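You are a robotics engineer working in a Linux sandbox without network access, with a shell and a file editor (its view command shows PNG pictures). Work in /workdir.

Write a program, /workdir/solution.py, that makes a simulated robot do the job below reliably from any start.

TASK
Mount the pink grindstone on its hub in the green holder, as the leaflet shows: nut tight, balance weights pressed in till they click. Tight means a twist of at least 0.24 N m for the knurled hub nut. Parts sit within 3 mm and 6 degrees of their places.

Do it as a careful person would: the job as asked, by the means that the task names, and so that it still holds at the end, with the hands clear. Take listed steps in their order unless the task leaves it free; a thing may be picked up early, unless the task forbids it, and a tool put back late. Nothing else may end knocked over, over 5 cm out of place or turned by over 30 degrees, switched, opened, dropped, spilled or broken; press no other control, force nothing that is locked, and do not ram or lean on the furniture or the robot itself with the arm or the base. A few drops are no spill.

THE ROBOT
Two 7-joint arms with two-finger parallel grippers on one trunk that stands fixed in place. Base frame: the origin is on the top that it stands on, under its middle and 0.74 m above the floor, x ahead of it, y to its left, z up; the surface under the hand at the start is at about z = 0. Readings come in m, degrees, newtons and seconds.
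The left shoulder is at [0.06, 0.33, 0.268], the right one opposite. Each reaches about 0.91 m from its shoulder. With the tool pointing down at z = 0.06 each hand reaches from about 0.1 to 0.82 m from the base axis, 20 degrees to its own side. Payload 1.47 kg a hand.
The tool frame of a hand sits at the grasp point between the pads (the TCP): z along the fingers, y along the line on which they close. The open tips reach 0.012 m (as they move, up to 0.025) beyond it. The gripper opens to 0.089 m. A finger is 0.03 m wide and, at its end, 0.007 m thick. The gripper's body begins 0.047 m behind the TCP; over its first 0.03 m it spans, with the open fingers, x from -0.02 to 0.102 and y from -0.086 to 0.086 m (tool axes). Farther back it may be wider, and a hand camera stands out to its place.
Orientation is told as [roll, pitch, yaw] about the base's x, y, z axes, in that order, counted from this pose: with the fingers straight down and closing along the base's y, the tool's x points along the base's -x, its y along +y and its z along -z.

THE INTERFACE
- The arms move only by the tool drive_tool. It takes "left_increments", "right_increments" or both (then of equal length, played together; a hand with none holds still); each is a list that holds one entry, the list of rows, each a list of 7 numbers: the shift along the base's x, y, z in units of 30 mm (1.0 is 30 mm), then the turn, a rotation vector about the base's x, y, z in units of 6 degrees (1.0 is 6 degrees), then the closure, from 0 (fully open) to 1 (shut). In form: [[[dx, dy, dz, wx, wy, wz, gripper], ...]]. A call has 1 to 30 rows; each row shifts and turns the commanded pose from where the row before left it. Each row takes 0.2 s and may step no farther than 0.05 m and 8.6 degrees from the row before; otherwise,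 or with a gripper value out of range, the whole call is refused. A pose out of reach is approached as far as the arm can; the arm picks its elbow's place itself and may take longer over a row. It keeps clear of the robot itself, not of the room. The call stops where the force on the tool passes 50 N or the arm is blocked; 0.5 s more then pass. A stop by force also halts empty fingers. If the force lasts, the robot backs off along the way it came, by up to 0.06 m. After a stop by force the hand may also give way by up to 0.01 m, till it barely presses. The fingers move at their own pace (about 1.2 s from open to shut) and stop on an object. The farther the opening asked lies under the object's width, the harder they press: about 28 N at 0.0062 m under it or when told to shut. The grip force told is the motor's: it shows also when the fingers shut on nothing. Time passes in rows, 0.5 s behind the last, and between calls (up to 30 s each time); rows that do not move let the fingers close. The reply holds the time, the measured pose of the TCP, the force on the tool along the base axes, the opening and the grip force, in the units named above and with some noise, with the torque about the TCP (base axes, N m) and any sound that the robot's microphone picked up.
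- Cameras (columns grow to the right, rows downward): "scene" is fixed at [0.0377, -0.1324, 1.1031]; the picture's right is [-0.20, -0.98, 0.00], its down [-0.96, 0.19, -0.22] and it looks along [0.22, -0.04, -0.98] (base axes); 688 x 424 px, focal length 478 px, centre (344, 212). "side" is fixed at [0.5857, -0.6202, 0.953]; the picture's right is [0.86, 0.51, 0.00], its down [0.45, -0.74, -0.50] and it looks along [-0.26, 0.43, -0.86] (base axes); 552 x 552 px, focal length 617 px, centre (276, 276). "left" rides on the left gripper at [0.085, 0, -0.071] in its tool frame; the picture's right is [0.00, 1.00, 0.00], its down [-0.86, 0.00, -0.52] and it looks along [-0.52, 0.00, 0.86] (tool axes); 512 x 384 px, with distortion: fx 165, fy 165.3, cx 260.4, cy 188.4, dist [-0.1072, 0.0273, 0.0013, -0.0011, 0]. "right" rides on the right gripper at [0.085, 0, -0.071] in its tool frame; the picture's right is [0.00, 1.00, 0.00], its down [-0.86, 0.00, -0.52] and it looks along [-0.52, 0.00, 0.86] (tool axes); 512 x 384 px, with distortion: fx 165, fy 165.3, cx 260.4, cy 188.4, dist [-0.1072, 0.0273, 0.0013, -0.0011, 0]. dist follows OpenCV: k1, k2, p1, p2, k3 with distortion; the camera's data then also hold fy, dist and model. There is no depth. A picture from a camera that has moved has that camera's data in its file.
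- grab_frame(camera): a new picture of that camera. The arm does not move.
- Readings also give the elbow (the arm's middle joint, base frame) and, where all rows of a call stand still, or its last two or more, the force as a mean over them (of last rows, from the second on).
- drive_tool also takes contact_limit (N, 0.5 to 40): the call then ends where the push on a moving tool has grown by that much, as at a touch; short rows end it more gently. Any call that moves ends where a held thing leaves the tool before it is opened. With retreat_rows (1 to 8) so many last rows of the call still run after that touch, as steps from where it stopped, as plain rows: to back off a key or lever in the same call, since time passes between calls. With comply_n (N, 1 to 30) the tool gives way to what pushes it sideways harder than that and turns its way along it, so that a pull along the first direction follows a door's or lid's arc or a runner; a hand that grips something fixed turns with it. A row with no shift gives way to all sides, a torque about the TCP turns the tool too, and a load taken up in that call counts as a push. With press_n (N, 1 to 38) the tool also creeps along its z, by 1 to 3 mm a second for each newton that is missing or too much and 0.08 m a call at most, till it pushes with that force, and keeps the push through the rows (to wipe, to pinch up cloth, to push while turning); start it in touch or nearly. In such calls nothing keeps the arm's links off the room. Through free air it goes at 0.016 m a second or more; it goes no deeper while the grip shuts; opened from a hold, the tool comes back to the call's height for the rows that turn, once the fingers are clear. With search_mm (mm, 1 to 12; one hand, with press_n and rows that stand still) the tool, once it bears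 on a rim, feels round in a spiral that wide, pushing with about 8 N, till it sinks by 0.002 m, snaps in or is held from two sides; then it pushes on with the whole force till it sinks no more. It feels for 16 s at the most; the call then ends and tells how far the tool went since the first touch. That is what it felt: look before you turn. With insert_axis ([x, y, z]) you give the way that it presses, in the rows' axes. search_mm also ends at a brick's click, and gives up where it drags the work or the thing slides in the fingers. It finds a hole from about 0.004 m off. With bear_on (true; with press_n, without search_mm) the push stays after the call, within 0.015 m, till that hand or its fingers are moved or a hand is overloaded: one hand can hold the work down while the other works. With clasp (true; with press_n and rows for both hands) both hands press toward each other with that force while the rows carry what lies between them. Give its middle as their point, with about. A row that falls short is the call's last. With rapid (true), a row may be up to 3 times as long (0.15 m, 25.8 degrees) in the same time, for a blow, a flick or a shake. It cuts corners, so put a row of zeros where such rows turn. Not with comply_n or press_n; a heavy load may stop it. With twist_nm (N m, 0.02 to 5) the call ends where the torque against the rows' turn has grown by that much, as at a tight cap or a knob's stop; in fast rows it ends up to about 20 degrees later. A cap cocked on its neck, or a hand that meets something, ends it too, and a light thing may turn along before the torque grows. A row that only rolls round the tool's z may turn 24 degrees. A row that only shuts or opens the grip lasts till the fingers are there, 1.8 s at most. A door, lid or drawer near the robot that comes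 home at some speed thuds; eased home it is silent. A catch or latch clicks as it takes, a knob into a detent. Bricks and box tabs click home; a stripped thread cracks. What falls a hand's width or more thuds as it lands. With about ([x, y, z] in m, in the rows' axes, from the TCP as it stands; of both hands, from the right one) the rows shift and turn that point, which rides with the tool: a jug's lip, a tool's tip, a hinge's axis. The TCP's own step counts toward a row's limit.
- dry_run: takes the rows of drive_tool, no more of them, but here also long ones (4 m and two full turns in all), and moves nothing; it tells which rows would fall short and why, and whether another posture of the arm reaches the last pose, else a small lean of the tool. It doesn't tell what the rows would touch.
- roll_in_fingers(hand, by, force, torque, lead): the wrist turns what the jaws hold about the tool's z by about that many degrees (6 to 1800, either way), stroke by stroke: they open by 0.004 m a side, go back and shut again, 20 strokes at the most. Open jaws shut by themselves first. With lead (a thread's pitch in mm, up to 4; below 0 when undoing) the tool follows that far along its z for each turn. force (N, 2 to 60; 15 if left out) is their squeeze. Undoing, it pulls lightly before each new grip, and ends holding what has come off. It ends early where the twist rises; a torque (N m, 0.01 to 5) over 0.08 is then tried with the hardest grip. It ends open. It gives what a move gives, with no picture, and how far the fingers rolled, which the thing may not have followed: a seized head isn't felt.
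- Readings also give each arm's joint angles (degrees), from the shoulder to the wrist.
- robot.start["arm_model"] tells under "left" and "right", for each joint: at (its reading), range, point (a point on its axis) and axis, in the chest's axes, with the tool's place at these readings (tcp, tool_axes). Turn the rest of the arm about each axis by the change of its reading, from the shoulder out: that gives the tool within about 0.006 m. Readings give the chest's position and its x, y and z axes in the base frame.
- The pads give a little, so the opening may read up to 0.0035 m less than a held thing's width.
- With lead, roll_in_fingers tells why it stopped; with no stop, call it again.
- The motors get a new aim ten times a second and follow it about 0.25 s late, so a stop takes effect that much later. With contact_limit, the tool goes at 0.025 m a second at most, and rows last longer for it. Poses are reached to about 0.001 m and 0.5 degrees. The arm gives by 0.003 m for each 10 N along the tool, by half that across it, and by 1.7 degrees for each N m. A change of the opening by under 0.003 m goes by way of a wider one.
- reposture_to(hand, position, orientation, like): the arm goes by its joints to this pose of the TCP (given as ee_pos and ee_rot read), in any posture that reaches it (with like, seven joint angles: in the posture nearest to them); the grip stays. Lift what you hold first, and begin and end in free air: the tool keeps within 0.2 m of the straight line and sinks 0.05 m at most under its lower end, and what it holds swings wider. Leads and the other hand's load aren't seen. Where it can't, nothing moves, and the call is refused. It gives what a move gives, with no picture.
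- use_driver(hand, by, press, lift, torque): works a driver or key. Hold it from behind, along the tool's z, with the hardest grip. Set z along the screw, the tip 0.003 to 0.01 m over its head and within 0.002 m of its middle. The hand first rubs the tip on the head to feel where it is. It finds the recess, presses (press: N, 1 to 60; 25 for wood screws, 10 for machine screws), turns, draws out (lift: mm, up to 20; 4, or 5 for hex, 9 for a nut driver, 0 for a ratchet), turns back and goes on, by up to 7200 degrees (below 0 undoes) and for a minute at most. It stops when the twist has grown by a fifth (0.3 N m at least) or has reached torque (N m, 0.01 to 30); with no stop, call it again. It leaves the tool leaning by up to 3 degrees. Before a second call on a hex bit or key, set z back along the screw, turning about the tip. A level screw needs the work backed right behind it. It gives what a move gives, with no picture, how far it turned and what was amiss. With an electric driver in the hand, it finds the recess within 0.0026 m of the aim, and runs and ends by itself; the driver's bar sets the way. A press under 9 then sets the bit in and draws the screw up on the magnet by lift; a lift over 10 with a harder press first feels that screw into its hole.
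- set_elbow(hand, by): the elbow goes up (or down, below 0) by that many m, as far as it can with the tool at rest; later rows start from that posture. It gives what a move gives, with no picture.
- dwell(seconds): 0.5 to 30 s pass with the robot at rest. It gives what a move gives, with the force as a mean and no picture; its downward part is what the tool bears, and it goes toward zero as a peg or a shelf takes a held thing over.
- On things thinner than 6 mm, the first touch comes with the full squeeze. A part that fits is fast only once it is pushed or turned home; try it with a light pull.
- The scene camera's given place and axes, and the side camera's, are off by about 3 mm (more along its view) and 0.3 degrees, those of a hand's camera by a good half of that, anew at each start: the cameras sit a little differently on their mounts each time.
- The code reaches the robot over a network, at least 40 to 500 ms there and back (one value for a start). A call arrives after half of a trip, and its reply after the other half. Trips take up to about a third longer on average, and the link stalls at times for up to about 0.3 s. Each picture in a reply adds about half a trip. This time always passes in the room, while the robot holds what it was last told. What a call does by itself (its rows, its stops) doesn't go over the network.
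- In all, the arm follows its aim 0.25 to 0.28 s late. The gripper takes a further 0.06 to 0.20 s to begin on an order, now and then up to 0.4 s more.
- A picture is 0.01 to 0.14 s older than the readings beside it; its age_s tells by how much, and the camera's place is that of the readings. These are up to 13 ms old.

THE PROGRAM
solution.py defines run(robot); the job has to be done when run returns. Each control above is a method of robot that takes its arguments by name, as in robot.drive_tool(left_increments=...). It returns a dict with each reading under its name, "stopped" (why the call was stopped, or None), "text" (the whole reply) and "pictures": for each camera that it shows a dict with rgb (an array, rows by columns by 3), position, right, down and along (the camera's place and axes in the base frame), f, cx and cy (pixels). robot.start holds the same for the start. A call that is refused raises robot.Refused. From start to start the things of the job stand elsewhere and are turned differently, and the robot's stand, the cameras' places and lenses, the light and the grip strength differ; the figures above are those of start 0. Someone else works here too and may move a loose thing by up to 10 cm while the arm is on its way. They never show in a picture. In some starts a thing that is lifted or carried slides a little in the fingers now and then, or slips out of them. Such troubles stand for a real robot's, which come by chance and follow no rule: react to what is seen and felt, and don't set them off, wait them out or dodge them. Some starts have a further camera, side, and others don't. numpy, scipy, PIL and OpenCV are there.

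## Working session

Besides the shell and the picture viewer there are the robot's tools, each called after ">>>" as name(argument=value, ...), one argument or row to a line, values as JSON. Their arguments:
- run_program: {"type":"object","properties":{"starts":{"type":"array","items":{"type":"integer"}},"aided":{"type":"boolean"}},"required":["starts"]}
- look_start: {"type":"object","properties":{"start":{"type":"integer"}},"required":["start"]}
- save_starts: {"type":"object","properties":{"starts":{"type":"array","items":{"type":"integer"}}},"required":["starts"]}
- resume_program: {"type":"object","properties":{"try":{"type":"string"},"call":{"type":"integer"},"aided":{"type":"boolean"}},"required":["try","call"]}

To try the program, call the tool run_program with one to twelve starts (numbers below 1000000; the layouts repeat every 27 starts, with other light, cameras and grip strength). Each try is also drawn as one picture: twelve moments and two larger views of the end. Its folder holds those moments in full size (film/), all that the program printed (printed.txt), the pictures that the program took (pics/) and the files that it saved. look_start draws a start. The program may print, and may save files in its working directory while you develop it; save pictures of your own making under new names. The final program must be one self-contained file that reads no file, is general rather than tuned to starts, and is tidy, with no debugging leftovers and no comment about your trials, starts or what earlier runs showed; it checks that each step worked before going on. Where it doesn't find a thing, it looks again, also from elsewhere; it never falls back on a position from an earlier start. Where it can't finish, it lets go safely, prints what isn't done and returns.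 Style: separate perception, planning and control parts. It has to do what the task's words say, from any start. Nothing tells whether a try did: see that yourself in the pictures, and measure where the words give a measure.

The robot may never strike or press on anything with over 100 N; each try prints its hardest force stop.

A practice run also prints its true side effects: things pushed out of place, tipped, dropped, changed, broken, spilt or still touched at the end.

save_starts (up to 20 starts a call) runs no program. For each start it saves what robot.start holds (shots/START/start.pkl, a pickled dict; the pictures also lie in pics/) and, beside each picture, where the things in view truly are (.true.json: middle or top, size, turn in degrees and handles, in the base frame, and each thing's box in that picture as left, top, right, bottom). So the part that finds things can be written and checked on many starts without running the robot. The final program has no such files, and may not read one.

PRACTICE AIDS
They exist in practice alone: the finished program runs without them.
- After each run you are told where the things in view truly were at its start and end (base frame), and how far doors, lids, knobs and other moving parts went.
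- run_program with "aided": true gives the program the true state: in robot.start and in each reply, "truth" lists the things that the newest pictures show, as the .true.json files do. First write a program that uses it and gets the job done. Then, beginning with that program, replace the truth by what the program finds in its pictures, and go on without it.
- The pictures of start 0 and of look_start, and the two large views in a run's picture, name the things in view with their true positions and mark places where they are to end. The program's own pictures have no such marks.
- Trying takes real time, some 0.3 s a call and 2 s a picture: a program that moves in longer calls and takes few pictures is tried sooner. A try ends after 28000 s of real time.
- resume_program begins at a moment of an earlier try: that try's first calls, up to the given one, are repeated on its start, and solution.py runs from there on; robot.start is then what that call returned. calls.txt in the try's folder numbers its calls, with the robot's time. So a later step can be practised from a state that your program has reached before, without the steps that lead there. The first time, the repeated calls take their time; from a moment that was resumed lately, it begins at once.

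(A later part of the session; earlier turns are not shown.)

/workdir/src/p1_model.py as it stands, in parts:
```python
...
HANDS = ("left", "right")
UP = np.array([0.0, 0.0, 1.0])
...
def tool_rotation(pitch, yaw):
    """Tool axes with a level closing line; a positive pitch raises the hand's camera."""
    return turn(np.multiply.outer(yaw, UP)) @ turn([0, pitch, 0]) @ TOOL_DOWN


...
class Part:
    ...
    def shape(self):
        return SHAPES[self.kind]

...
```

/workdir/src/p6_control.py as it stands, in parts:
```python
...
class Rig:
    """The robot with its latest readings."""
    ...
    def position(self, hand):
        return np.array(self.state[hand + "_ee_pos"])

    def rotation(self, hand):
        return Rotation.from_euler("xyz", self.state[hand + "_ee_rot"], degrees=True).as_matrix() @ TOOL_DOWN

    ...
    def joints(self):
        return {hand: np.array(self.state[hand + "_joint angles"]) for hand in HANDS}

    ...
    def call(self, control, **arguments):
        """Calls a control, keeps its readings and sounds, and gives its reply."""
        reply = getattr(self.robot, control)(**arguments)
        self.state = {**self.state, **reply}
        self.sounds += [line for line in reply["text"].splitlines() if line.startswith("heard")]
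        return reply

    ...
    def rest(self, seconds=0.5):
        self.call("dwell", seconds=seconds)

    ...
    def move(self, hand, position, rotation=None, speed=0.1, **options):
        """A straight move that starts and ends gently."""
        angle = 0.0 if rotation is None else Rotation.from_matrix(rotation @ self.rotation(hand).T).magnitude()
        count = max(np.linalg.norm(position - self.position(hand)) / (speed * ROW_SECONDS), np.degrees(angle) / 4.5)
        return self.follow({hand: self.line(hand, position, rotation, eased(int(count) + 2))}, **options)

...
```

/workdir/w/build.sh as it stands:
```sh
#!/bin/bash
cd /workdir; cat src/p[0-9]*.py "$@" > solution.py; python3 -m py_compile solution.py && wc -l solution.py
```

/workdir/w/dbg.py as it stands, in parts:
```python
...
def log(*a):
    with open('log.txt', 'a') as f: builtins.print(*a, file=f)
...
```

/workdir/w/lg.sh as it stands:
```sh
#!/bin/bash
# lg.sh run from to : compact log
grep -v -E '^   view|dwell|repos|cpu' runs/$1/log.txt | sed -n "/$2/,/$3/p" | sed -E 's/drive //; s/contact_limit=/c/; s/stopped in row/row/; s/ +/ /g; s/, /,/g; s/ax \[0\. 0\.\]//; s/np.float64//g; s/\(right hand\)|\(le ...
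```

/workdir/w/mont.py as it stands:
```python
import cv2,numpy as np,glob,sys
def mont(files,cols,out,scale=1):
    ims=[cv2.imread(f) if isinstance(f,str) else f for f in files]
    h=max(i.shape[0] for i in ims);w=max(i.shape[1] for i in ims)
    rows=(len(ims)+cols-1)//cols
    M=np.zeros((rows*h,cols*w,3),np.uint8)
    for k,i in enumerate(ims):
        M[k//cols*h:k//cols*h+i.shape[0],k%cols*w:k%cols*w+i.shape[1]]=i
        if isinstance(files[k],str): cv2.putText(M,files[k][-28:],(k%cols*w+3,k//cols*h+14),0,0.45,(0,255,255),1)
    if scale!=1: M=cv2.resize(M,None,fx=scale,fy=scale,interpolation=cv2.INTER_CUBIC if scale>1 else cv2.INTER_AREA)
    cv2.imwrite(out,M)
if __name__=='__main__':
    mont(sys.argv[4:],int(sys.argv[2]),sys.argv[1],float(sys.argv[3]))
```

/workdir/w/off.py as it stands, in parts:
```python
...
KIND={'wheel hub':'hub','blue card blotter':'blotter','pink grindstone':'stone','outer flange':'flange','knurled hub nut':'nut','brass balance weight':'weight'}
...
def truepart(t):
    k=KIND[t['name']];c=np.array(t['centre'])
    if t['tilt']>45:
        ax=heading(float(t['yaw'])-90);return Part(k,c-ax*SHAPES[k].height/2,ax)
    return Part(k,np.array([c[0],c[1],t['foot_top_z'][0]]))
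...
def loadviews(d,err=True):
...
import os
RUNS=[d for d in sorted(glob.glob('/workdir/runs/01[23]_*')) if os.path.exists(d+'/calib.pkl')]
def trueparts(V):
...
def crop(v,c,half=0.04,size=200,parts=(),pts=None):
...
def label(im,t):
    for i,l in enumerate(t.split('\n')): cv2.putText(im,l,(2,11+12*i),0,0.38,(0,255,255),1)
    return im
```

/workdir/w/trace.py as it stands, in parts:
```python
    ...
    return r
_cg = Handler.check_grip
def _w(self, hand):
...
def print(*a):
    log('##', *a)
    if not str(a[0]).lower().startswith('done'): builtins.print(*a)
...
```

```bash
cd /workdir && grep -n -B8 -A10 '>> grasp \[weight \[ 320' runs/015_start10/log.txt | cut -c1-170; w/lg.sh 015_start3 'done: put on the first' 'Stopped' | head -70
```

```text
569-## SNAP ['heard: snap']
570-## done: press in the first weight
571-    812.6 drive l  [346.8 -29.7 153.8] [0.0, 0.2, 100.4] F [0.8, 0.1, -0.5] Mz 0.02 w 0.0256 0.1  
572-    814.4 repos r  [ 266.8 -503.7  307.9] [0.0, 0.0, 139.8] F [-0.6, 0.1, 0.1] Mz -0.02 w 0.0442 0.1 dq1 
573-    816.1 repos l  [ 319.5 -208.9  158.2] [0.0, -0.4, 90.0] F [0.3, -0.8, -0.4] Mz 0.03 w 0.0256 0.1 dq2 
574-    817.4 dwell l  [ 320.2 -207.9  158.5] [-0.1, -0.1, 90.0] F [0.1, -0.3, 0.0] Mz 0.01 w 0.0256 0.0  
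575-   view 77 left persist/mount_weight/fetch
576-   FIT confirm weight [ 320.1 -197.5    0. ] ax [0. 0.] s0.81 ERR [ 0.1  0.5 -0.5] tilt 0 yaw -134.0
577:>> grasp [weight [ 320.1 -197.5    0. ] ax [0. 0.]; left [ 320. -208.  158.] yaw 90 pitch 0 c0.0; weight [-10.5   0.   35.4] ax [0. 0.]]
578-    820.3 drive l  [ 319.7 -208.2   65.3] [-0.1, -0.1, 90.0] F [-0.2, -0.7, 0.0] Mz -0.03 w 0.0256 0.1  
579-    821.6 dwell l  [ 319.8 -208.1   65.5] [-0.1, -0.1, 90.0] F [0.3, -0.1, 0.3] Mz 0.0 w 0.0256 0.1  
580-   view 78 left persist/mount_weight/fetch/grasp
581-   FIT confirm weight [ 321.2 -194.2    0. ] ax [0. 0.] s0.09 ERR [102.2  11.8   5.5] tilt 90 yaw -86.0
582-    824.2 drive l  [ 320.7 -208.   158.4] [0.3, 0.3, 90.0] F [0.3, -0.1, -0.9] Mz -0.01 w 0.0256 0.1  
583-<< grasp False
584-    827.1 drive r  [ 266.8 -503.7  307.9] [0.2, 0.0, 139.9] F [-0.1, 0.2, -1.5] Mz 0.03 w 0.0265 0.0  
585-    829.5 repos l  [195.3  96.2 308.2] [0.0, 0.3, 120.0] F [0.2, 0.1, -0.4] Mz -0.02 w 0.0256 0.0 dq2 
586-    832.7 repos r  [ 320.2 -208.1  158.4] [0.2, 0.1, 90.1] F [-0.1, 0.0, 0.0] Mz 0.0 w 0.0265 0.2 dq0 
587-    834.0 dwell r  [ 320.2 -208.1  158.4] [0.2, 0.0, 90.1] F [-1.5, -0.1, 0.0] Mz 0.01 w 0.0265 0.0  
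## done: put on the first blotter
>> take [stone [ 351.4 -204.6 30. ] ; Cradle(opening=0.085,touch=-0.005,bearings={'left': (170.0),'right': (320.0)},swing=10.0)]
 190.3 l [266.9 503.2 308.1] [0.0,-0.1,-140.3] F [-0.4,-0.3,-0.2] Mz -0.01 w 0.0852 0.0 
 198.3 r [ 313.8 -422.3 308. ] [-0.1,0.0,160.1] F [0.4,0.7,-0.3] Mz 0.01 w 0.0854 0.1 
 FIT confirm stone [ 351.6 -205.3 30. ]  s0.73 ERR [-0.4 -0.3 0. ] tilt 0 yaw -122.0
 205.7 l [ 265.9 -190.2 72.7] [0.0,32.9,170.0] F [-0.4,-0.1,0.6] Mz 0.0 w 0.0852 0.1 
 205.7 r [ 419.4 -260.9 73.1] [0.0,33.0,-40.0] F [-0.4,0.2,0.5] Mz -0.01 w 0.0854 0.1 
 FIT confirm stone [ 351.7 -205.3 30. ]  s0.73 ERR [-0.3 -0.3 0. ] tilt 0 yaw -122.0
 210.7 l c6 [ 265.6 -190.2 28.2] [0.0,32.9,170.1] F [-0.3,-0.3,-1.0] Mz 0.0 w 0.0852 0.0 
 210.7 r c6 [ 417.5 -260.9 28.1] [0.0,33.0,-40.0] F [0.4,-0.2,-0.2] Mz 0.01 w 0.0854 0.1 
 212.3 l c6 [ 271.6 -191.9 27.8] [0.0,32.8,170.0] F [0.0,0.5,-0.3] Mz 0.0 w 0.0852 0.0 
 212.3 r c6 [ 414.6 -257.8 28.2] [0.0,33.0,-40.0] F [0.3,0.2,0.3] Mz 0.0 w 0.0854 0.0 
 213.8 l [ 273.4 -191.6 27.6] [0.0,32.8,170.0] F [0.1,-0.6,0.5] Mz 0.01 w 0.0852 0.1 
 213.8 r [ 413.2 -256.8 28.1] [0.0,33.0,-40.0] F [0.4,0.0,-0.9] Mz 0.01 w 0.0854 0.0 
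 215.2 l [ 275.6 -192.4 27.6] [0.0,32.8,170.0] F [-0.1,0.2,0.0] Mz -0.02 w 0.0852 0.0 
 215.2 r [ 411.6 -255.9 27.7] [0.0,33.0,-40.0] F [-0.2,0.5,0.3] Mz 0.02 w 0.0854 0.1 
 216.6 l [ 276.3 -192.1 27.6] [0.0,32.8,170.1] F [0.3,0.1,0.0] Mz 0.05 w 0.0852 0.5 
 216.6 r [ 410.4 -255.3 27.7] [0.0,32.9,-40.1] F [2.6,-0.6,-1.7] Mz -0.03 w 0.0857 0.4 
 218.0 l [ 276.7 -191.9 27.1] [0.0,32.8,170.0] F [-2.4,0.6,-0.2] Mz 0.03 w 0.0857 0.9 
 218.0 r [ 410.1 -255.2 27.6] [0.0,32.9,-40.1] F [3.1,-2.6,-1.3] Mz -0.03 w 0.0857 0.9 
 219.4 l [ 277.4 -191.6 26.8] [-0.1,32.7,170.0] F [-4.3,2.1,-0.7] Mz 0.05 w 0.0859 2.1 
 219.4 r [ 410.4 -254.6 27.6] [0.0,32.9,-40.1] F [3.9,-2.9,-1.8] Mz -0.03 w 0.0857 1.0 
 220.8 l [ 277.4 -191.5 26.8] [-0.1,32.7,170.0] F [-4.4,2.2,-1.3] Mz 0.11 w 0.0859 1.8 
 220.8 r [ 410.5 -254.6 27.6] [0.0,32.9,-40.1] F [3.1,-2.5,-1.6] Mz -0.02 w 0.0857 0.9 
 222.2 l [ 277.5 -191.5 26.6] [-0.1,32.7,170.0] F [-4.6,3.2,-0.6] Mz 0.11 w 0.0859 1.7 
 222.2 r [ 410.4 -254.5 27.7] [0.0,32.8,-40.2] F [5.3,-3.6,-1.9] Mz 0.0 w 0.0857 1.5 
 224.1 l [ 269.3 -190.7 28.2] [0.0,32.9,170.0] F [-0.2,0.5,0.1] Mz -0.01 w 0.0851 0.1 
 224.1 r [ 416.4 -260.5 26.2] [0.0,33.0,-40.0] F [0.5,0.3,0.2] Mz -0.03 w 0.0853 0.1 
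 227.3 l [ 265.2 -190.5 120.7] [0.0,32.9,170.0] F [0.5,0.4,0.5] Mz -0.02 w 0.0851 0.0 
 227.3 r [ 418.3 -261.3 121.1] [0.0,33.0,-40.0] F [0.1,-0.1,-0.3] Mz 0.01 w 0.0853 0.0 
<< take False
>> take [stone [ 351.7 -205.3 30. ] ; Cradle(opening=0.085,touch=0.007,bearings={'left': (150.0),'right': (320.0)},swing=5.0)]
 FIT confirm stone [ 351.2 -204.1 30. ]  s0.74 ERR [ 0.2 -0.1 0. ] tilt 0 yaw -122.0
 242.3 l [ 277.1 -161.2 84.4] [0.1,33.3,150.2] F [0.5,-0.6,-0.8] Mz 0.01 w 0.0851 0.1 
 242.3 r [ 417.7 -261.2 85.1] [-0.1,32.9,-40.1] F [0.8,0.5,-0.3] Mz -0.05 w 0.0853 0.1 
 FIT confirm stone [ 351.2 -204.2 30. ]  s0.73 ERR [ 0.2 -0.2 0. ] tilt 0 yaw -122.0
 247.3 l c6 [ 275.1 -159.8 41.5] [0.1,33.3,150.2] F [1.0,-0.3,0.3] Mz -0.02 w 0.0851 0.1 
 247.3 r c6 [ 418.6 -259.7 40. ] [-0.1,32.9,-40.1] F [0.8,-0.5,-0.4] Mz -0.02 w 0.0853 0.1 
 249.0 l c6 [ 277.4 -162.5 39.4] [0.1,33.3,150.2] F [-0.7,-0.7,-0.3] Mz 0.0 w 0.0851 0.0 
 249.0 r c6 [ 416.4 -258. 39.6] [-0.1,32.9,-40.1] F [0.4,0.6,0.4] Mz 0.02 w 0.0853 0.0 
 250.6 l [ 279.5 -163.2 39.2] [0.1,33.3,150.2] F [-0.7,-0.3,-0.3] Mz -0.02 w 0.0851 0.0 
 250.6 r [ 414.2 -257.1 39.6] [-0.1,32.9,-40.1] F [-0.5,0.2,0.4] Mz 0.03 w 0.0853 0.1 
 252.2 l [ 280.6 -164. 39.4] [0.1,33.3,150.2] F [0.1,-0.4,-0.5] Mz 0.02 w 0.0851 0.1 
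 252.2 r [ 412.8 -256. 39.7] [-0.1,32.9,-40.1] F [-0.2,-1.6,-0.1] Mz 0.01 w 0.0853 0.1 
 253.8 l [ 281.6 -164.9 39.4] [0.1,33.3,150.2] F [-0.7,1.1,-0.1] Mz 0.05 w 0.0851 1.2 
 253.8 r [ 411.7 -255.9 39.7] [0.0,32.8,-40.0] F [1.4,-2.2,-0.7] Mz 0.07 w 0.0856 0.9 
 255.4 l [ 282.1 -165.4 38.8] [-0.1,33.2,150.4] F [-4.5,3.9,0.9] Mz 0.17 w 0.0863 3.2 
 255.4 r [ 411.3 -255.8 40.2] [0.0,32.6,-40.0] F [2.5,-4.5,-1.7] Mz 0.07 w 0.086 1.7 
 257.0 l [ 282.3 -165.7 38.3] [-0.4,33.0,150.1] F [-5.4,6.2,1.8] Mz 0.28 w 0.087 4.4 
 257.0 r [ 411. -255.3 40.5] [0.1,32.5,-39.9] F [5.2,-6.3,1.0] Mz 0.17 w 0.0866 3.2 
 258.6 l [ 282.7 -166. 37.9] [-0.4,32.9,150.1] F [-8.4,9.0,2.2] Mz 0.31 w 0.0872 5.2 
 258.6 r [ 411. -255.3 40.9] [0.1,32.3,-39.9] F [6.0,-9.1,-0.5] Mz 0.18 w 0.0868 3.7 
 260.0 l [ 282.9 -165.8 37.7] [-0.4,32.8,150.0] F [-8.4,10.5,1.5] Mz 0.26 w 0.0877 5.4 
 260.0 r [ 410.9 -255.3 41.4] [0.2,32.2,-39.9] F [8.0,-10.4,0.5] Mz 0.25 w 0.0869 5.0 
 261.6 l [ 281.2 -164.8 39.9] [-0.1,33.2,149.9] F [0.1,0.4,0.1] Mz 0.01 w 0.0852 0.4 STOP row 6 : the held thing left the tool;
 261.6 r [ 412. -255.1 37.1] [-0.2,32.9,-39.8] F [1.3,-1.8,0.0] Mz 0.03 w 0.0852 0.5 STOP row 6 : the held thing left the tool;
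 264.9 l [ 276.6 -159.8 133.2] [-0.2,33.2,149.9] F [0.6,0.0,-0.3] Mz 0.01 w 0.0852 0.2 
 264.9 r [ 417.5 -260.9 133.4] [-0.2,32.9,-39.9] F [-0.3,-0.4,-0.1] Mz -0.01 w 0.0852 0.0 
<< take False
>> take [stone [ 351.2 -204.2 30. ] ; Cradle(opening=0.085,touch=0.007,bearings={'left': (45.0),'right': (260.0)},swing=15.0)]
 FIT confirm stone [ 350.9 -203.8 30. ]  s0.74 ERR [-0.1 0.2 0. ] tilt 0 yaw -124.0
 284.0 l [ 413.2 -142.6 85.2] [-0.1,32.8,45.1] F [0.0,-0.4,-0.4] Mz 0.01 w 0.0852 0.0 
 284.0 r [ 336.1 -290.2 85.2] [0.2,33.0,-99.9] F [-0.9,-0.9,-0.2] Mz 0.0 w 0.0852 0.2 
 FIT confirm stone [ 350.9 -203.7 30. ]  s0.73 ERR [-0.1 0.3 0. ] tilt 0 yaw -124.0
 289.1 l c6 [ 411.8 -141.9 39.7] [-0.1,32.8,45.1] F [0.4,0.1,0.3] Mz 0.0 w 0.0852 0.1 
 289.1 r c6 [ 335.2 -289.1 40. ] [0.2,33.0,-99.9] F [0.4,0.7,0.1] Mz -0.02 w 0.0852 0.0 
 290.5 l c6 [ 410.8 -144.3 39.7] [-0.1,32.8,45.1] F [0.1,0.1,0.4] Mz -0.03 w 0.0852 0.0 
 290.5 r c6 [ 336.5 -286.7 39.4] [0.2,33.0,-99.9] F [0.2,0.1,0.0] Mz -0.02 w 0.0852 0.1 
 292.1 l [ 408.9 -145.7 39.6] [-0.1,32.8,45.1] F [0.1,-0.1,-0.3] Mz -0.03 w 0.0852 0.1 
 292.1 r [ 337.2 -284.7 39.6] [0.2,33.0,-99.9] F [1.0,0.0,1.1] Mz -0.02 w 0.0852 0.1 
```

```bash
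cd /workdir && cat > w/e9.py <<'E'

def run(robot):
    rig = Rig(robot); h='left'
    R = tool_rotation(0.0, 90.0); t = np.array([0.33, 0.1, 0.2])
    def show(tag):
        e = (rig.position(h) - t) * 1000; r = Rotation.from_matrix(rig.rotation(h) @ R.T).as_rotvec(degrees=True)
        log('E', tag.ljust(8), e.round(1), r.round(1), rig.joints()[h])
    def raw(rows): rig.call('drive_tool', left_increments=[[list(np.array(r[:3]) / 30) + [0, 0, 0, 0] for r in rows]])
    rig.move(h, t + 0.06 * UP, R); rig.move(h, t, R); show('move')
    for i in range(3): rig.rest(); show('dwell')
    for i in range(3): raw([[0, 0, 0]]); show('zero1')
    for i in range(2): raw([[0, 0, 0]] * 6); show('zero6')
    for i in range(4): rig.move(h, t, R); show('corr')
    for i in range(2): raw([[0, 0, 0]]); show('zero1')
    for i in range(4): rig.move(h, t); show('corrpos')
    for i in range(4): rig.move(h, (t + rig.position(h)) / 2); show('half')
    for d in (0.3, 0.3, 0.3, -0.3, -0.3, -0.3, 1, 1, -1, -1, 3, -3): raw([[d, 0, 0]]); show(f'x{d}')
    for d in (-3, -3, 3, 3): raw([[0, 0, d / 3]] * 3); show(f'z{d}')
E
w/build.sh w/dbg.py w/e9.py
```

```text
2055 solution.py
```

>>> run_program(
  starts=[10],
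  aided=true,
)

```text
start 10: the program ran to its end; ended at 54 s after 40 calls; force stops 0; side effects: none; picture: runs/016_start10/film.png
truly, at the start (base frame, m): wheel hub middle [0.203, 0.226, 0.035], turned -147.0 degrees; blue card blotter middle [0.433, 0.235, 0.021], turned -104.0 degrees; pink grindstone middle [0.369, -0.309, 0.038], turned -99.0 degrees; blue card blotter middle [0.41, 0.142, 0.021], turned -104.0 degrees; outer flange middle [0.279, 0.067, 0.006], turned -123.0 degrees; knurled hub nut middle [0.13, -0.104, 0.01], turned -11.0 degrees; brass balance weight middle [0.21, -0.262, 0.012], turned 159.0 degrees; brass balance weight middle [0.32, -0.198, 0.012], turned -134.0 degrees; brass balance weight middle [0.179, -0.137, 0.012], turned -69.0 degrees; leaflet middle [0.634, -0.068, 0.133], turned -94.0 degrees; wheel rest middle [0.369, -0.309, 0.019], turned -99.0 degrees; blotter board middle [0.422, 0.189, 0.013], turned -104.0 degrees; weight block middle [0.255, -0.31, 0.007], turned -90.0 degrees
truly, at the end (base frame, m): wheel hub middle [0.203, 0.226, 0.035], turned -147.0 degrees; blue card blotter middle [0.433, 0.235, 0.021], turned -104.0 degrees; pink grindstone middle [0.369, -0.309, 0.038], turned -99.0 degrees; blue card blotter middle [0.41, 0.142, 0.021], turned -104.0 degrees; outer flange middle [0.279, 0.067, 0.006], turned -123.0 degrees; knurled hub nut middle [0.13, -0.104, 0.01], turned -11.0 degrees; brass balance weight middle [0.21, -0.262, 0.012], turned 159.0 degrees; brass balance weight middle [0.32, -0.198, 0.012], turned -134.0 degrees; brass balance weight middle [0.179, -0.137, 0.012], turned -69.0 degrees; blotter board middle [0.422, 0.189, 0.013], turned -104.0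 degrees; wheel rest middle [0.369, -0.309, 0.019], turned -99.0 degrees; leaflet middle [0.634, -0.068, 0.133], turned -94.0 degrees; weight block middle [0.255, -0.31, 0.007], turned -90.0 degrees
```

```bash
cd /workdir && grep '^E' runs/016_start10/log.txt
```

```text
E move     [-0.3  0.1 -0.4] [0.  0.  0.1] [ 23.2 -21.4  16.1 142.2   6.8  58.6 -55.1]
E dwell    [-0.2  0.1 -0.2] [0.  0.  0.1] [ 23.2 -21.4  16.1 142.2   6.8  58.6 -55.2]
E dwell    [-0.2  0.2 -0.2] [0.  0.  0.1] [ 23.2 -21.4  16.1 142.2   6.8  58.6 -55.2]
E dwell    [-0.2  0.2 -0.2] [0.  0.  0.1] [ 23.2 -21.4  16.1 142.2   6.8  58.6 -55.2]
E zero1    [-0.2  0.2 -0.2] [0.  0.  0.1] [ 23.2 -21.4  16.1 142.2   6.8  58.6 -55.2]
E zero1    [-0.2  0.2 -0.2] [0.  0.  0.1] [ 23.2 -21.4  16.1 142.2   6.8  58.6 -55.2]
E zero1    [-0.2  0.2 -0.2] [0.  0.  0.1] [ 23.2 -21.4  16.1 142.2   6.8  58.6 -55.2]
E zero6    [-0.2  0.2 -0.2] [0.  0.  0.1] [ 23.2 -21.4  16.1 142.2   6.8  58.6 -55.2]
E zero6    [-0.2  0.2 -0.2] [0.  0.  0.1] [ 23.2 -21.4  16.1 142.2   6.8  58.6 -55.2]
E corr     [-0.1 -1.2  0.7] [ 0.   0.  -0.4] [ 23.3 -21.3  16.1 141.9   6.8  58.8 -55.5]
E corr     [ 0.   0.2 -0.3] [0.  0.  0.1] [ 23.2 -21.4  16.1 142.2   6.8  58.6 -55.2]
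E corr     [ 0.   0.2 -0.3] [0.  0.  0.1] [ 23.2 -21.4  16.1 142.2   6.8  58.6 -55.2]
E corr     [0.  0.1 0.9] [0.  0.  0.1] [ 23.2 -21.5  16.  142.1   6.8  58.8 -55.2]
E zero1    [0.  0.1 0.8] [0.  0.  0.1] [ 23.2 -21.5  16.1 142.1   6.8  58.8 -55.2]
E zero1    [0.  0.2 0.8] [0.  0.  0.1] [ 23.2 -21.5  16.1 142.1   6.8  58.8 -55.2]
E corrpos  [-0.2  0.5 -0.2] [0.  0.  0.1] [ 23.2 -21.4  16.1 142.2   6.8  58.6 -55.2]
E corrpos  [ 0.1 -0.9 -0.3] [0.  0.  0.1] [ 23.2 -21.2  16.2 142.1   6.8  58.6 -55.1]
E corrpos  [-0.2  0.4  0.5] [0.  0.  0.1] [ 23.2 -21.5  16.  142.1   6.8  58.8 -55.2]
E corrpos  [-0.3  0.4 -0.6] [0.  0.  0.1] [ 23.2 -21.4  16.1 142.2   6.8  58.6 -55.2]
E half     [ 0.8 -0.5 -0.7] [0.  0.  0.1] [ 23.2 -21.1  16.1 142.    6.7  58.5 -55.1]
E half     [ 1.2 -0.6  0.4] [0.  0.  0.1] [ 23.2 -21.2  16.1 141.9   6.7  58.7 -55.1]
E half     [-0.2  0.5  0.2] [0.  0.  0.1] [ 23.2 -21.5  16.  142.2   6.8  58.7 -55.2]
E half     [-0.2  0.4  0.2] [0.  0.  0.1] [ 23.2 -21.4  16.  142.1   6.8  58.7 -55.2]
E x0.3     [-0.2  0.4  0.2] [0.  0.  0.1] [ 23.2 -21.4  16.  142.1   6.8  58.7 -55.2]
E x0.3     [-0.2  0.4  0.2] [0.  0.  0.1] [ 23.2 -21.4  16.  142.1   6.8  58.7 -55.2]
E x0.3     [0.8 0.7 0.3] [0.  0.  0.1] [ 23.2 -21.3  16.  142.    6.7  58.7 -55.3]
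E x-0.3    [-0.2  0.2  0.3] [0.  0.  0.1] [ 23.3 -21.4  16.  142.2   6.8  58.7 -55.2]
E x-0.3    [-0.1  0.3  0.3] [0.  0.  0.1] [ 23.2 -21.4  16.  142.1   6.8  58.7 -55.2]
E x-0.3    [-0.1  0.3  0.3] [0.  0.  0.1] [ 23.2 -21.4  16.  142.1   6.8  58.7 -55.2]
E x1       [-0.1  0.3  0.3] [0.  0.  0.1] [ 23.2 -21.4  16.  142.2   6.8  58.7 -55.2]
E x1       [1.4 0.2 0. ] [0.  0.  0.1] [ 23.2 -21.1  16.  141.9   6.7  58.6 -55.2]
E x-1      [ 0.4 -0.2  0.1] [0.  0.  0.1] [ 23.2 -21.3  16.1 142.1   6.7  58.6 -55.2]
E x-1      [-0.5 -0.5  0.1] [0.  0.  0.1] [ 23.3 -21.4  16.1 142.2   6.8  58.7 -55.1]
E x3       [2.9 0.  0.4] [0.  0.  0.1] [ 23.1 -20.9  15.9 141.7   6.6  58.6 -55.3]
E x-3      [ 0.1 -0.6  0.1] [0.  0.  0.1] [ 23.3 -21.3  16.1 142.1   6.7  58.6 -55.1]
E z-3      [-0.3 -0.2 -2.5] [0.  0.  0.1] [ 23.3 -21.2  16.1 142.4   6.8  58.2 -55.1]
E z-3      [ 0.  -0.6 -6. ] [0.  0.  0.1] [ 23.3 -20.8  16.2 142.7   6.7  57.5 -55. ]
E z3       [-0.3 -0.2 -3. ] [0.  0.  0.1] [ 23.3 -21.1  16.1 142.5   6.8  58.1 -55.1]
E z3       [-0.3 -0.2 -0.4] [0.  0.  0.1] [ 23.3 -21.4  16.  142.2   6.8  58.6 -55.1]
```

```bash
cd /workdir && w/lg.sh 015_start8 'done: put on the outer' 'slipped' ; w/lg.sh 015_start8 'slipped' 'done: press in the third' | grep -v -E '^ [0-9.]+ [lr] (c[56] )?\[[^S]*$|FIT c|grasp|fingers rolled|strokes|>> rel'; grep HELD runs/015_start8/log.txt | head -8
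```

```text
## done: put on the outer flange
 523.2 l [313.8 422.7 307.6] [0.2,0.0,-160.1] F [0.9,-0.8,-0.5] Mz 0.03 w 0.0432 0.1 
 FIT confirm nut [ 181.9 -184.6 0. ]  s0.82 ERR [-0.1 -0.6 -1. ] tilt 0 yaw -146.0
>> grasp [nut [ 181.9 -184.6 0. ] ; left [ 173. -150. 156.] yaw 105 pitch 15 c0.4; nut [-6.5 0. 32.3] ax [14.8 0. ]]
 531.1 l [ 178.3 -175.4 60.2] [-0.3,14.7,104.8] F [-0.1,0.1,0.3] Mz 0.0 w 0.0432 0.1 
 FIT confirm nut [ 182. -184.3 0. ]  s0.55 ERR [ 0. -0.3 -1. ] tilt 0 yaw -146.0
 533.5 l [ 180.4 -177.3 54.1] [0.2,15.0,104.9] F [-0.3,0.5,0.1] Mz 0.03 w 0.0432 0.1 
 534.7 l [ 180.1 -176.4 53.9] [0.2,15.0,104.9] F [-0.2,0.5,-0.3] Mz -0.01 w 0.0432 0.0 
 535.8 l [ 180.2 -176.4 54.9] [-0.1,15.4,105.4] F [-0.4,0.0,0.4] Mz -0.01 w 0.0432 0.1 
 537.0 l [ 179.4 -177.3 55. ] [-0.3,14.7,104.8] F [0.0,-0.1,-0.4] Mz 0.03 w 0.0432 0.0 
 539.0 l c5 [ 181.5 -181.9 32.3] [0.2,14.9,105.0] F [-0.2,-0.5,0.5] Mz 0.02 w 0.0432 0.0 
 540.1 l c5 [ 181.4 -181.7 33.5] [-0.1,15.4,104.9] F [0.7,0.2,-0.4] Mz 0.0 w 0.0432 0.0 
 541.3 l c5 [ 181.5 -183.3 32.4] [0.2,14.9,104.9] F [0.5,0.0,-0.1] Mz -0.01 w 0.0432 0.0 
 542.5 l c5 [ 182. -182.4 33.1] [-0.3,14.7,105.3] F [0.4,0.3,0.4] Mz 0.0 w 0.0432 0.1 
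 543.8 l [ 182. -182.5 33.1] [-0.3,14.7,105.3] F [0.0,0.5,0.1] Mz 0.02 w 0.0292 22.0 
 545.4 l [ 182.4 -182.3 40.2] [-0.2,14.7,105.3] F [-0.2,-0.3,-1.2] Mz 0.02 w 0.0292 21.6 
 547.5 l [ 173.6 -153. 149.5] [-0.3,15.5,104.8] F [0.7,0.3,0.5] Mz 0.01 w 0.0002 17.4 STOP row 9 : the held thing left the tool; 
<< grasp True
## the nut slipped out of the left hand; looking for it
## the nut slipped out of the left hand; looking for it
<< release nut [329.5 -76. 122.6] ax [0.1 0.1]
>> search_near [[ 0.3295 -0.076 0.1316]]
>> note [[nut [ 180.1 -173.1 0. ] ; weight [ 177.8 -116.8 0. ] ax [0. 0.]]]
 HELD nut moved [ 1.6 -0.1 -1.7] pitch 15.0 -> 11.5 before: ERR [ 0.5 -1.2 -0.3] tilt 0 yaw -136.0
 HELD nut moved [-0.9 0. 0.6] pitch 11.5 -> 8.6 before: ERR [ 1.4 -2. 1.1] tilt 3 yaw -135.0
<< rise 0.0089
 589.9 l c5 [330.5 -75.6 131.2] [0.1,8.6,120.2] F [1.1,-1.3,-1.4] Mz -0.01 w 0.0287 21.7 STOP row 7 : the force on the tool changed 
<< rise 0.0036
 595.1 l press_n=5 search_mm=3 [331.6 -76.8 130.1] [0.2,8.2,120.1] F [-1.6,0.9,1.3] Mz 0.0 w 0.0287 21.8 STOP row 3 : it sank and bears again,or is
 > the left tool went since the first touch: [0.0011,-0.0011,0.0001]
<< release nut [331.4 -76.6 98.5] ax [ 0.4 -0.3]
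>> inspect [left; nut; 0.0960]
 FIT inspect nut [331.4 -75.3 95.4] ax [-3.6 -0.7] s0.68 ERR [ 0.8 -0.4 -1.6] tilt 0 yaw -135.0
<< inspect True
## done: set the nut on the stud
 681.4 roll_ r by=1800 force=20 torque=0.31 lead=1.75 [329.9 -74.9 121.1] [-0.5,0.2,64.7] F [-0.5,-0.1,-0.4] Mz -0.04 w 0.0452 0.0 
 744.2 roll_ r by=1800 force=20 torque=0.31 lead=1.75 [330. -75.6 115.8] [0.6,0.4,23.9] F [-0.7,0.8,0.3] Mz 0.01 w 0.0452 0.0 
 780.4 roll_ r by=1800 force=20 torque=0.31 lead=1.75 [329.7 -75.2 114.8] [-0.1,0.3,160.9] F [-0.3,-0.5,-0.2] Mz 0.03 w 0.046 0.1 STOP the twist at th
>> inspect [right; nut; 0.0863]
 FIT inspect nut [329.7 -73.9 85.2] ax [ 1.1 -3.5] s0.76 ERR [-0.1 0.6 -0.8] tilt 0 yaw -147.0
<< inspect True
## done: tighten the nut
<< find_holes [[[ 0.352 -0.0723 0.0863]
 [ 0.3167 -0.058 0.0863]
 [ 0.322 -0.0957 0.0863]]; 0.2746]
## done: find the flange's holes
 HELD weight moved [-0.1 -0.2 -0.4] pitch 0.0 -> 4.9 before: ERR [-1. -0.5 -0.2] tilt 0 yaw 111.0
 HELD weight moved [-0.1 -0.1 0. ] pitch 4.9 -> 5.9 before: ERR [-0.1 -0.4 0.6] tilt 5 yaw 111.0
<< rise 0.0113
 843.8 l c10 [365.6 -71.3 113.7] [0.0,5.9,7.2] F [1.2,-1.8,1.1] Mz 0.01 w 0.012 21.9 STOP row 10 : the force on the tool changed
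<< rise 0.0013
<< release weight [352.2 -73.3 80.3] 
## SNAP []
## done: press in the first weight
 HELD weight moved [ 0. -0. 0.7] pitch 0.0 -> 9.7 before: ERR [ 0.3 -1.4 1.7] tilt 0 yaw -109.0
 HELD weight moved [0. 0.2 0. ] pitch 9.7 -> 11.6 before: ERR [ 0.3 -1.1 1.3] tilt 9 yaw -110.0
<< rise 0.0118
 899.6 r c10 [308.1 -46. 114.6] [-0.4,11.6,127.9] F [2.5,1.7,1.9] Mz 0.03 w 0.0115 21.9 STOP row 10 : the force on the tool change
<< rise 0.0022
<< release weight [317.4 -57.8 81.2] ax [-0.3 -0.3]
## SNAP []
## done: press in the second weight
 HELD weight moved [-0.1 -0.3 0. ] pitch 0.0 -> 14.3 before: ERR [-0.2 0.4 0.5] tilt 0 yaw 102.0
 HELD weight moved [-0.1 0.1 1.1] pitch 14.3 -> 1.9 before: ERR [ 0.6 -0.5 0.4] tilt 15 yaw 102.0
<< rise 0.0119
 952.8 l c10 [ 318.9 -106. 121.7] [-0.1,1.5,69.4] F [0.2,-0.2,1.8] Mz 0.0 w 0.0117 22.3 STOP row 9 : the force on the tool changed 
<< rise 0.0059
 957.5 l press_n=10 search_mm=3 [ 317. -103.8 114.7] [-0.4,1.5,69.0] F [0.2,-0.2,0.7] Mz 0.02 w 0.0117 22.2 STOP row 3 : it sank and bears again,or is
 > the left tool went since the first touch: [-0.0015,0.0018,-0.0068]
 > heard: snap
<< release weight [321. -94.6 77.9] ax [-0.5 -0.2]
## SNAP ['heard: snap']
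## done: press in the third weight
   HELD hub moved [-2.6 -0.1  7.2] pitch 0.0 -> 6.9 before: ERR [0.3 1.2 4.6] tilt 2 yaw -79.0
   HELD hub moved [ 1.  -0.2 -4.1] pitch 6.9 -> 16.3 before: ERR [-0.2 -0.3 -3.4] tilt 5 yaw -78.0
   HELD hub moved [ 0.3 -0.  -0.1] pitch 0.0 -> -15.6 before: ERR [-0.   0.7  0.6] tilt 13 yaw 176.0
   HELD hub moved [ 0.6 -0.  -1.2] pitch -15.6 -> -13.5 before: ERR [ 0.2 -0.5  0.4] tilt 2 yaw 176.0
   HELD blotter moved [-1.   0.1  1.3] pitch 0.0 -> -0.1 before: ERR [0.9 0.2 0.1] tilt 0 yaw 177.0
   HELD blotter moved [ 0.  -0.  -0.1] pitch -0.1 -> -0.6 before: ERR [-0.4  0.2 -1.3] tilt 1 yaw 177.0
   HELD blotter moved [-1.2  0.1  1.4] pitch 0.0 -> 0.4 before: ERR [0.1 0.7 0. ] tilt 1 yaw -138.0
   HELD blotter moved [-0.5  0.1  0.6] pitch 0.4 -> 0.3 before: ERR [-0.2 -0.1 -0.8] tilt 1 yaw -138.0
```

```bash
cd /workdir && cat src/p3_fit.py | sed -n 1,150p
```

```text
def pierced(shape, points, eye, nearest):
    """Which lines from points to the eye (part's axes) run through the part, from `nearest` of the way on."""
    rays = eye - points + 1e-12
    closest = -(points * rays)[:, :2].sum(axis=1) / (rays[:, :2] ** 2).sum(axis=1)
    hit = np.zeros(len(points), bool)
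    for radius, bottom, top in shape.sections:
        ends = np.sort([(z - points[:, 2]) / rays[:, 2] for z in (bottom + 1e-5, top - 1e-5)], axis=0)
        first, last = np.clip(ends, nearest, 1)
        radii = [level_gap(points + rays * way[:, None], 0) for way in (first, last, np.clip(closest, first, last))]
        hit |= (last > first) & (radii[2] < radius - 1e-4) & (np.maximum(*radii[:2]) > shape.bore + 1e-4)
    return hit


def in_sight(view, points, kind):
    """Which points of a part are hidden neither by the robot nor by parts of another kind."""
    seen = view.sees(points)
    for part in view.screens:
        if part.kind != kind:
            local = (np.vstack([points, view.origin]) - part.foot) @ part.frame
            seen &= ~pierced(part.shape, local[:-1], local[-1], 0.0)
    return seen


def outline(view, part):
    """The part's edges that a view shows, in the part's axes: points and the edges' directions.

    Only steel parts show clear edges within their silhouette.
    """
    shape, frame = part.shape, part.frame
    eye = (view.origin - part.foot) @ frame
    round_sections = shape.sections[1:] if part.kind == "hub" else shape.sections
    points, directions = [], []
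    for radius, bottom, top in round_sections + (((shape.bore, 0.0, shape.height),) if shape.bore else ()):
        around = heading(np.linspace(0, 360, int(np.clip(radius * 2500, 20, 90)), endpoint=False))
        for height in (bottom, top):
            points.append(around * radius + height * UP)
            directions.append(np.cross(UP, around) * (-1 if radius == shape.bore else 1) * np.sign(eye[2] - height))
        if level_gap(eye, 0) > radius != shape.bore:
            heights = spaced(bottom, top, 0.002 / max(level_gap(unit(eye), 0), 0.1))[1:-1]
            for side in (-1, 1):
                bearing = azimuth(eye) + side * np.degrees(np.arccos(radius / level_gap(eye, 0)))
                points.append(heading(bearing) * radius + np.outer(heights, UP))
                directions.append(np.tile(side * UP, (len(heights), 1)))
    points, directions = np.vstack(points), np.vstack(directions)
    shown = ~pierced(shape, points, eye, 0.0 if part.kind in ("hub", "nut") else -1.0)
    shown &= in_sight(view, points @ frame.T + part.foot, part.kind)
    return points[shown], directions[shown]


def edge_pixels(view, points, directions):
    """Where edges lie in the picture, and their normals there."""
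    pixels = view.project(points)
    along = unit(view.project(points + 1e-4 * directions) - pixels)
    return pixels, along[:, ::-1] * [-1, 1]


def edge_support(view, pixels, normals):
    """How clearly the picture shows an edge with that normal at each pixel, from 0 to 1."""
    excess = np.maximum(view.contrast(pixels, normals) - view.contrast(pixels, normals[:, ::-1] * [-1, 1]), 0)
    return excess / (excess + 0.05 * (view.sample(pixels).mean(axis=-1) + 0.2))


def seek_edges(view, points, directions, reach):
    """For each model edge, the picture's edge within `reach` pixels: where, normal and weight."""
    pixels, normals = edge_pixels(view, points, directions)
    offsets = np.arange(-reach - 0.25, reach + 0.3, 0.25)
    profile = view.contrast(pixels[:, None] + offsets[:, None] * normals[:, None], normals[:, None])
    profile = ndimage.gaussian_filter1d(profile, 1.0, axis=1, mode="nearest")
    before, middle, after = profile[:, :-2], profile[:, 1:-1], profile[:, 2:]
    merit = middle * (middle >= before) * (middle > after) * np.exp(-0.5 * (offsets[1:-1] / reach) ** 2)
    best = np.arange(len(pixels)), merit.argmax(axis=1)
    bend = np.maximum(2 * middle[best] - before[best] - after[best], 1e-9)
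    offset = offsets[1:-1][best[1]] + 0.125 * np.clip((after[best] - before[best]) / bend, -1, 1)
    found = pixels + offset[:, None] * normals
    return found, normals, edge_support(view, found, normals) * (merit[best] > 0)


def seek_outline(view, points, directions, reach):
    """As seek_edges, but all the edges shift together, which is surer from afar."""
    pixels, normals = edge_pixels(view, points, directions)
    shifts = lattice(*[spaced(-reach, reach, 0.75)] * 2)
    support = edge_support(view, pixels + shifts[:, None], normals).mean(axis=1)
    return pixels + shifts[support.argmax()], normals, np.full(len(pixels), 0.1)


FINE_STAGES = ((seek_edges, 2.0), (seek_edges, 1.25))


def settle(model, spreads, stages):
    """Parameters near zero with which the edges of model(parameters) lie on those of the pictures."""
    spreads = np.append(spreads, 0.5)
    scaled = np.zeros(len(spreads))
    for seek, reach in stages:
        targets = [seek(*edges, reach) for edges in model((scaled * spreads)[:-1])]

        def misses(trial):
            *parameters, swell = trial * spreads
            rows = [(((view.project(points) - found) * normals).sum(axis=1) + swell) * weights
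                    for (view, points, _), (found, normals, weights) in zip(model(np.array(parameters)), targets)]
            return np.concatenate(rows + [0.3 * trial * targets[0][2].max()])

        scaled = least_squares(misses, scaled, loss="cauchy", f_scale=0.3, max_nfev=12).x
    return (scaled * spreads)[:-1]


def fit_part(views, guesses, slides, reach, pivots=()):
    """The pose near one of the guesses whose edges the pictures show best, and how well.

    The part may shift along `slides` (by `reach` along the first two) and turn about `pivots`.
    """
    slides, pivots = np.array(slides), np.reshape(pivots, (-1, 3))
    step = min(view.pixel_size(guesses[0].middle) for view in views)
    shifts = lattice(*[spaced(-reach, reach, step)] * 2) @ slides[:2]

    def edges(part):
        found = [(view, *outline(view, part)) for view in views]
        return [(view, points @ part.frame.T + part.foot, directions @ part.frame.T)
                for view, points, directions in found if len(points) >= 8]

    def support(part, offsets):
        rows = [edge_support(view, view.project(points + offsets[:, None]), edge_pixels(view, points, directions)[1])
                for view, points, directions in edges(part)]
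        return np.hstack(rows).mean(axis=1) if rows else np.zeros(len(offsets))

    scores = np.array([support(guess, shifts) for guess in guesses])
    if not scores.any():
        return guesses[0], 0.0
    guess, shift = np.unravel_index(scores.argmax(), scores.shape)
    start = guesses[guess].moved(np.eye(3), shifts[shift])
    shown = edges(start)

    def motion(parameters):
        rotation = turn(parameters[len(slides):] @ pivots)
        return rotation, start.middle - rotation @ start.middle + parameters[:len(slides)] @ slides

    def model(parameters):
        rotation, offset = motion(parameters)
        return [(view, points @ rotation.T + offset, directions @ rotation.T) for view, points, directions in shown]

    part = start.moved(*motion(settle(model, [0.003] * len(slides) + [8.0] * len(pivots), FINE_STAGES)))
    return part, float(support(part, np.zeros((1, 3)))[0])


def holder_edges(view, holder):
    """The plate's silhouette and the collar's upper edge, in the holder's axes."""
    eye = holder.to_local(view.origin)
    points, directions = [], []
    for outward in heading(np.arange(0.0, 360.0, 90.0)):
```

```bash
cd /workdir/w && cat > t.py <<'E'
from off import *
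ims=[]
for d in ('015_start8','015_start10'):
    V,E=loadviews('/workdir/runs/'+d)
    L=[v for v in V if v.tag.endswith('check_grip')]
    for v in L[::2] if d.endswith('10') else L[:4]+L[4::2]:
        pos,R,_=v.hands[HANDS.index(v.camera)]
        t=min([t for t in v.truth if t['name'] in KIND],key=lambda t:np.linalg.norm(pos+R[:,2]*0.025-t['centre']))
        p=truepart(t);p.foot=np.array(t['centre'])-UP*p.shape.height/2
        ims.append(label(crop(v,p.middle,0.04 if p.kind not in('weight','nut') else 0.025,240,[p]),f"{d[-2:]} v{v.id} {p.kind} t{t['tilt']}"))
print(len(ims))
while len(ims)%5: ims.append(ims[0]*0)
cv2.imwrite('a.png',np.vstack([np.hstack(ims[i:i+5]) for i in range(0,len(ims),5)]))
E
python3 t.py
```

```text
19
```

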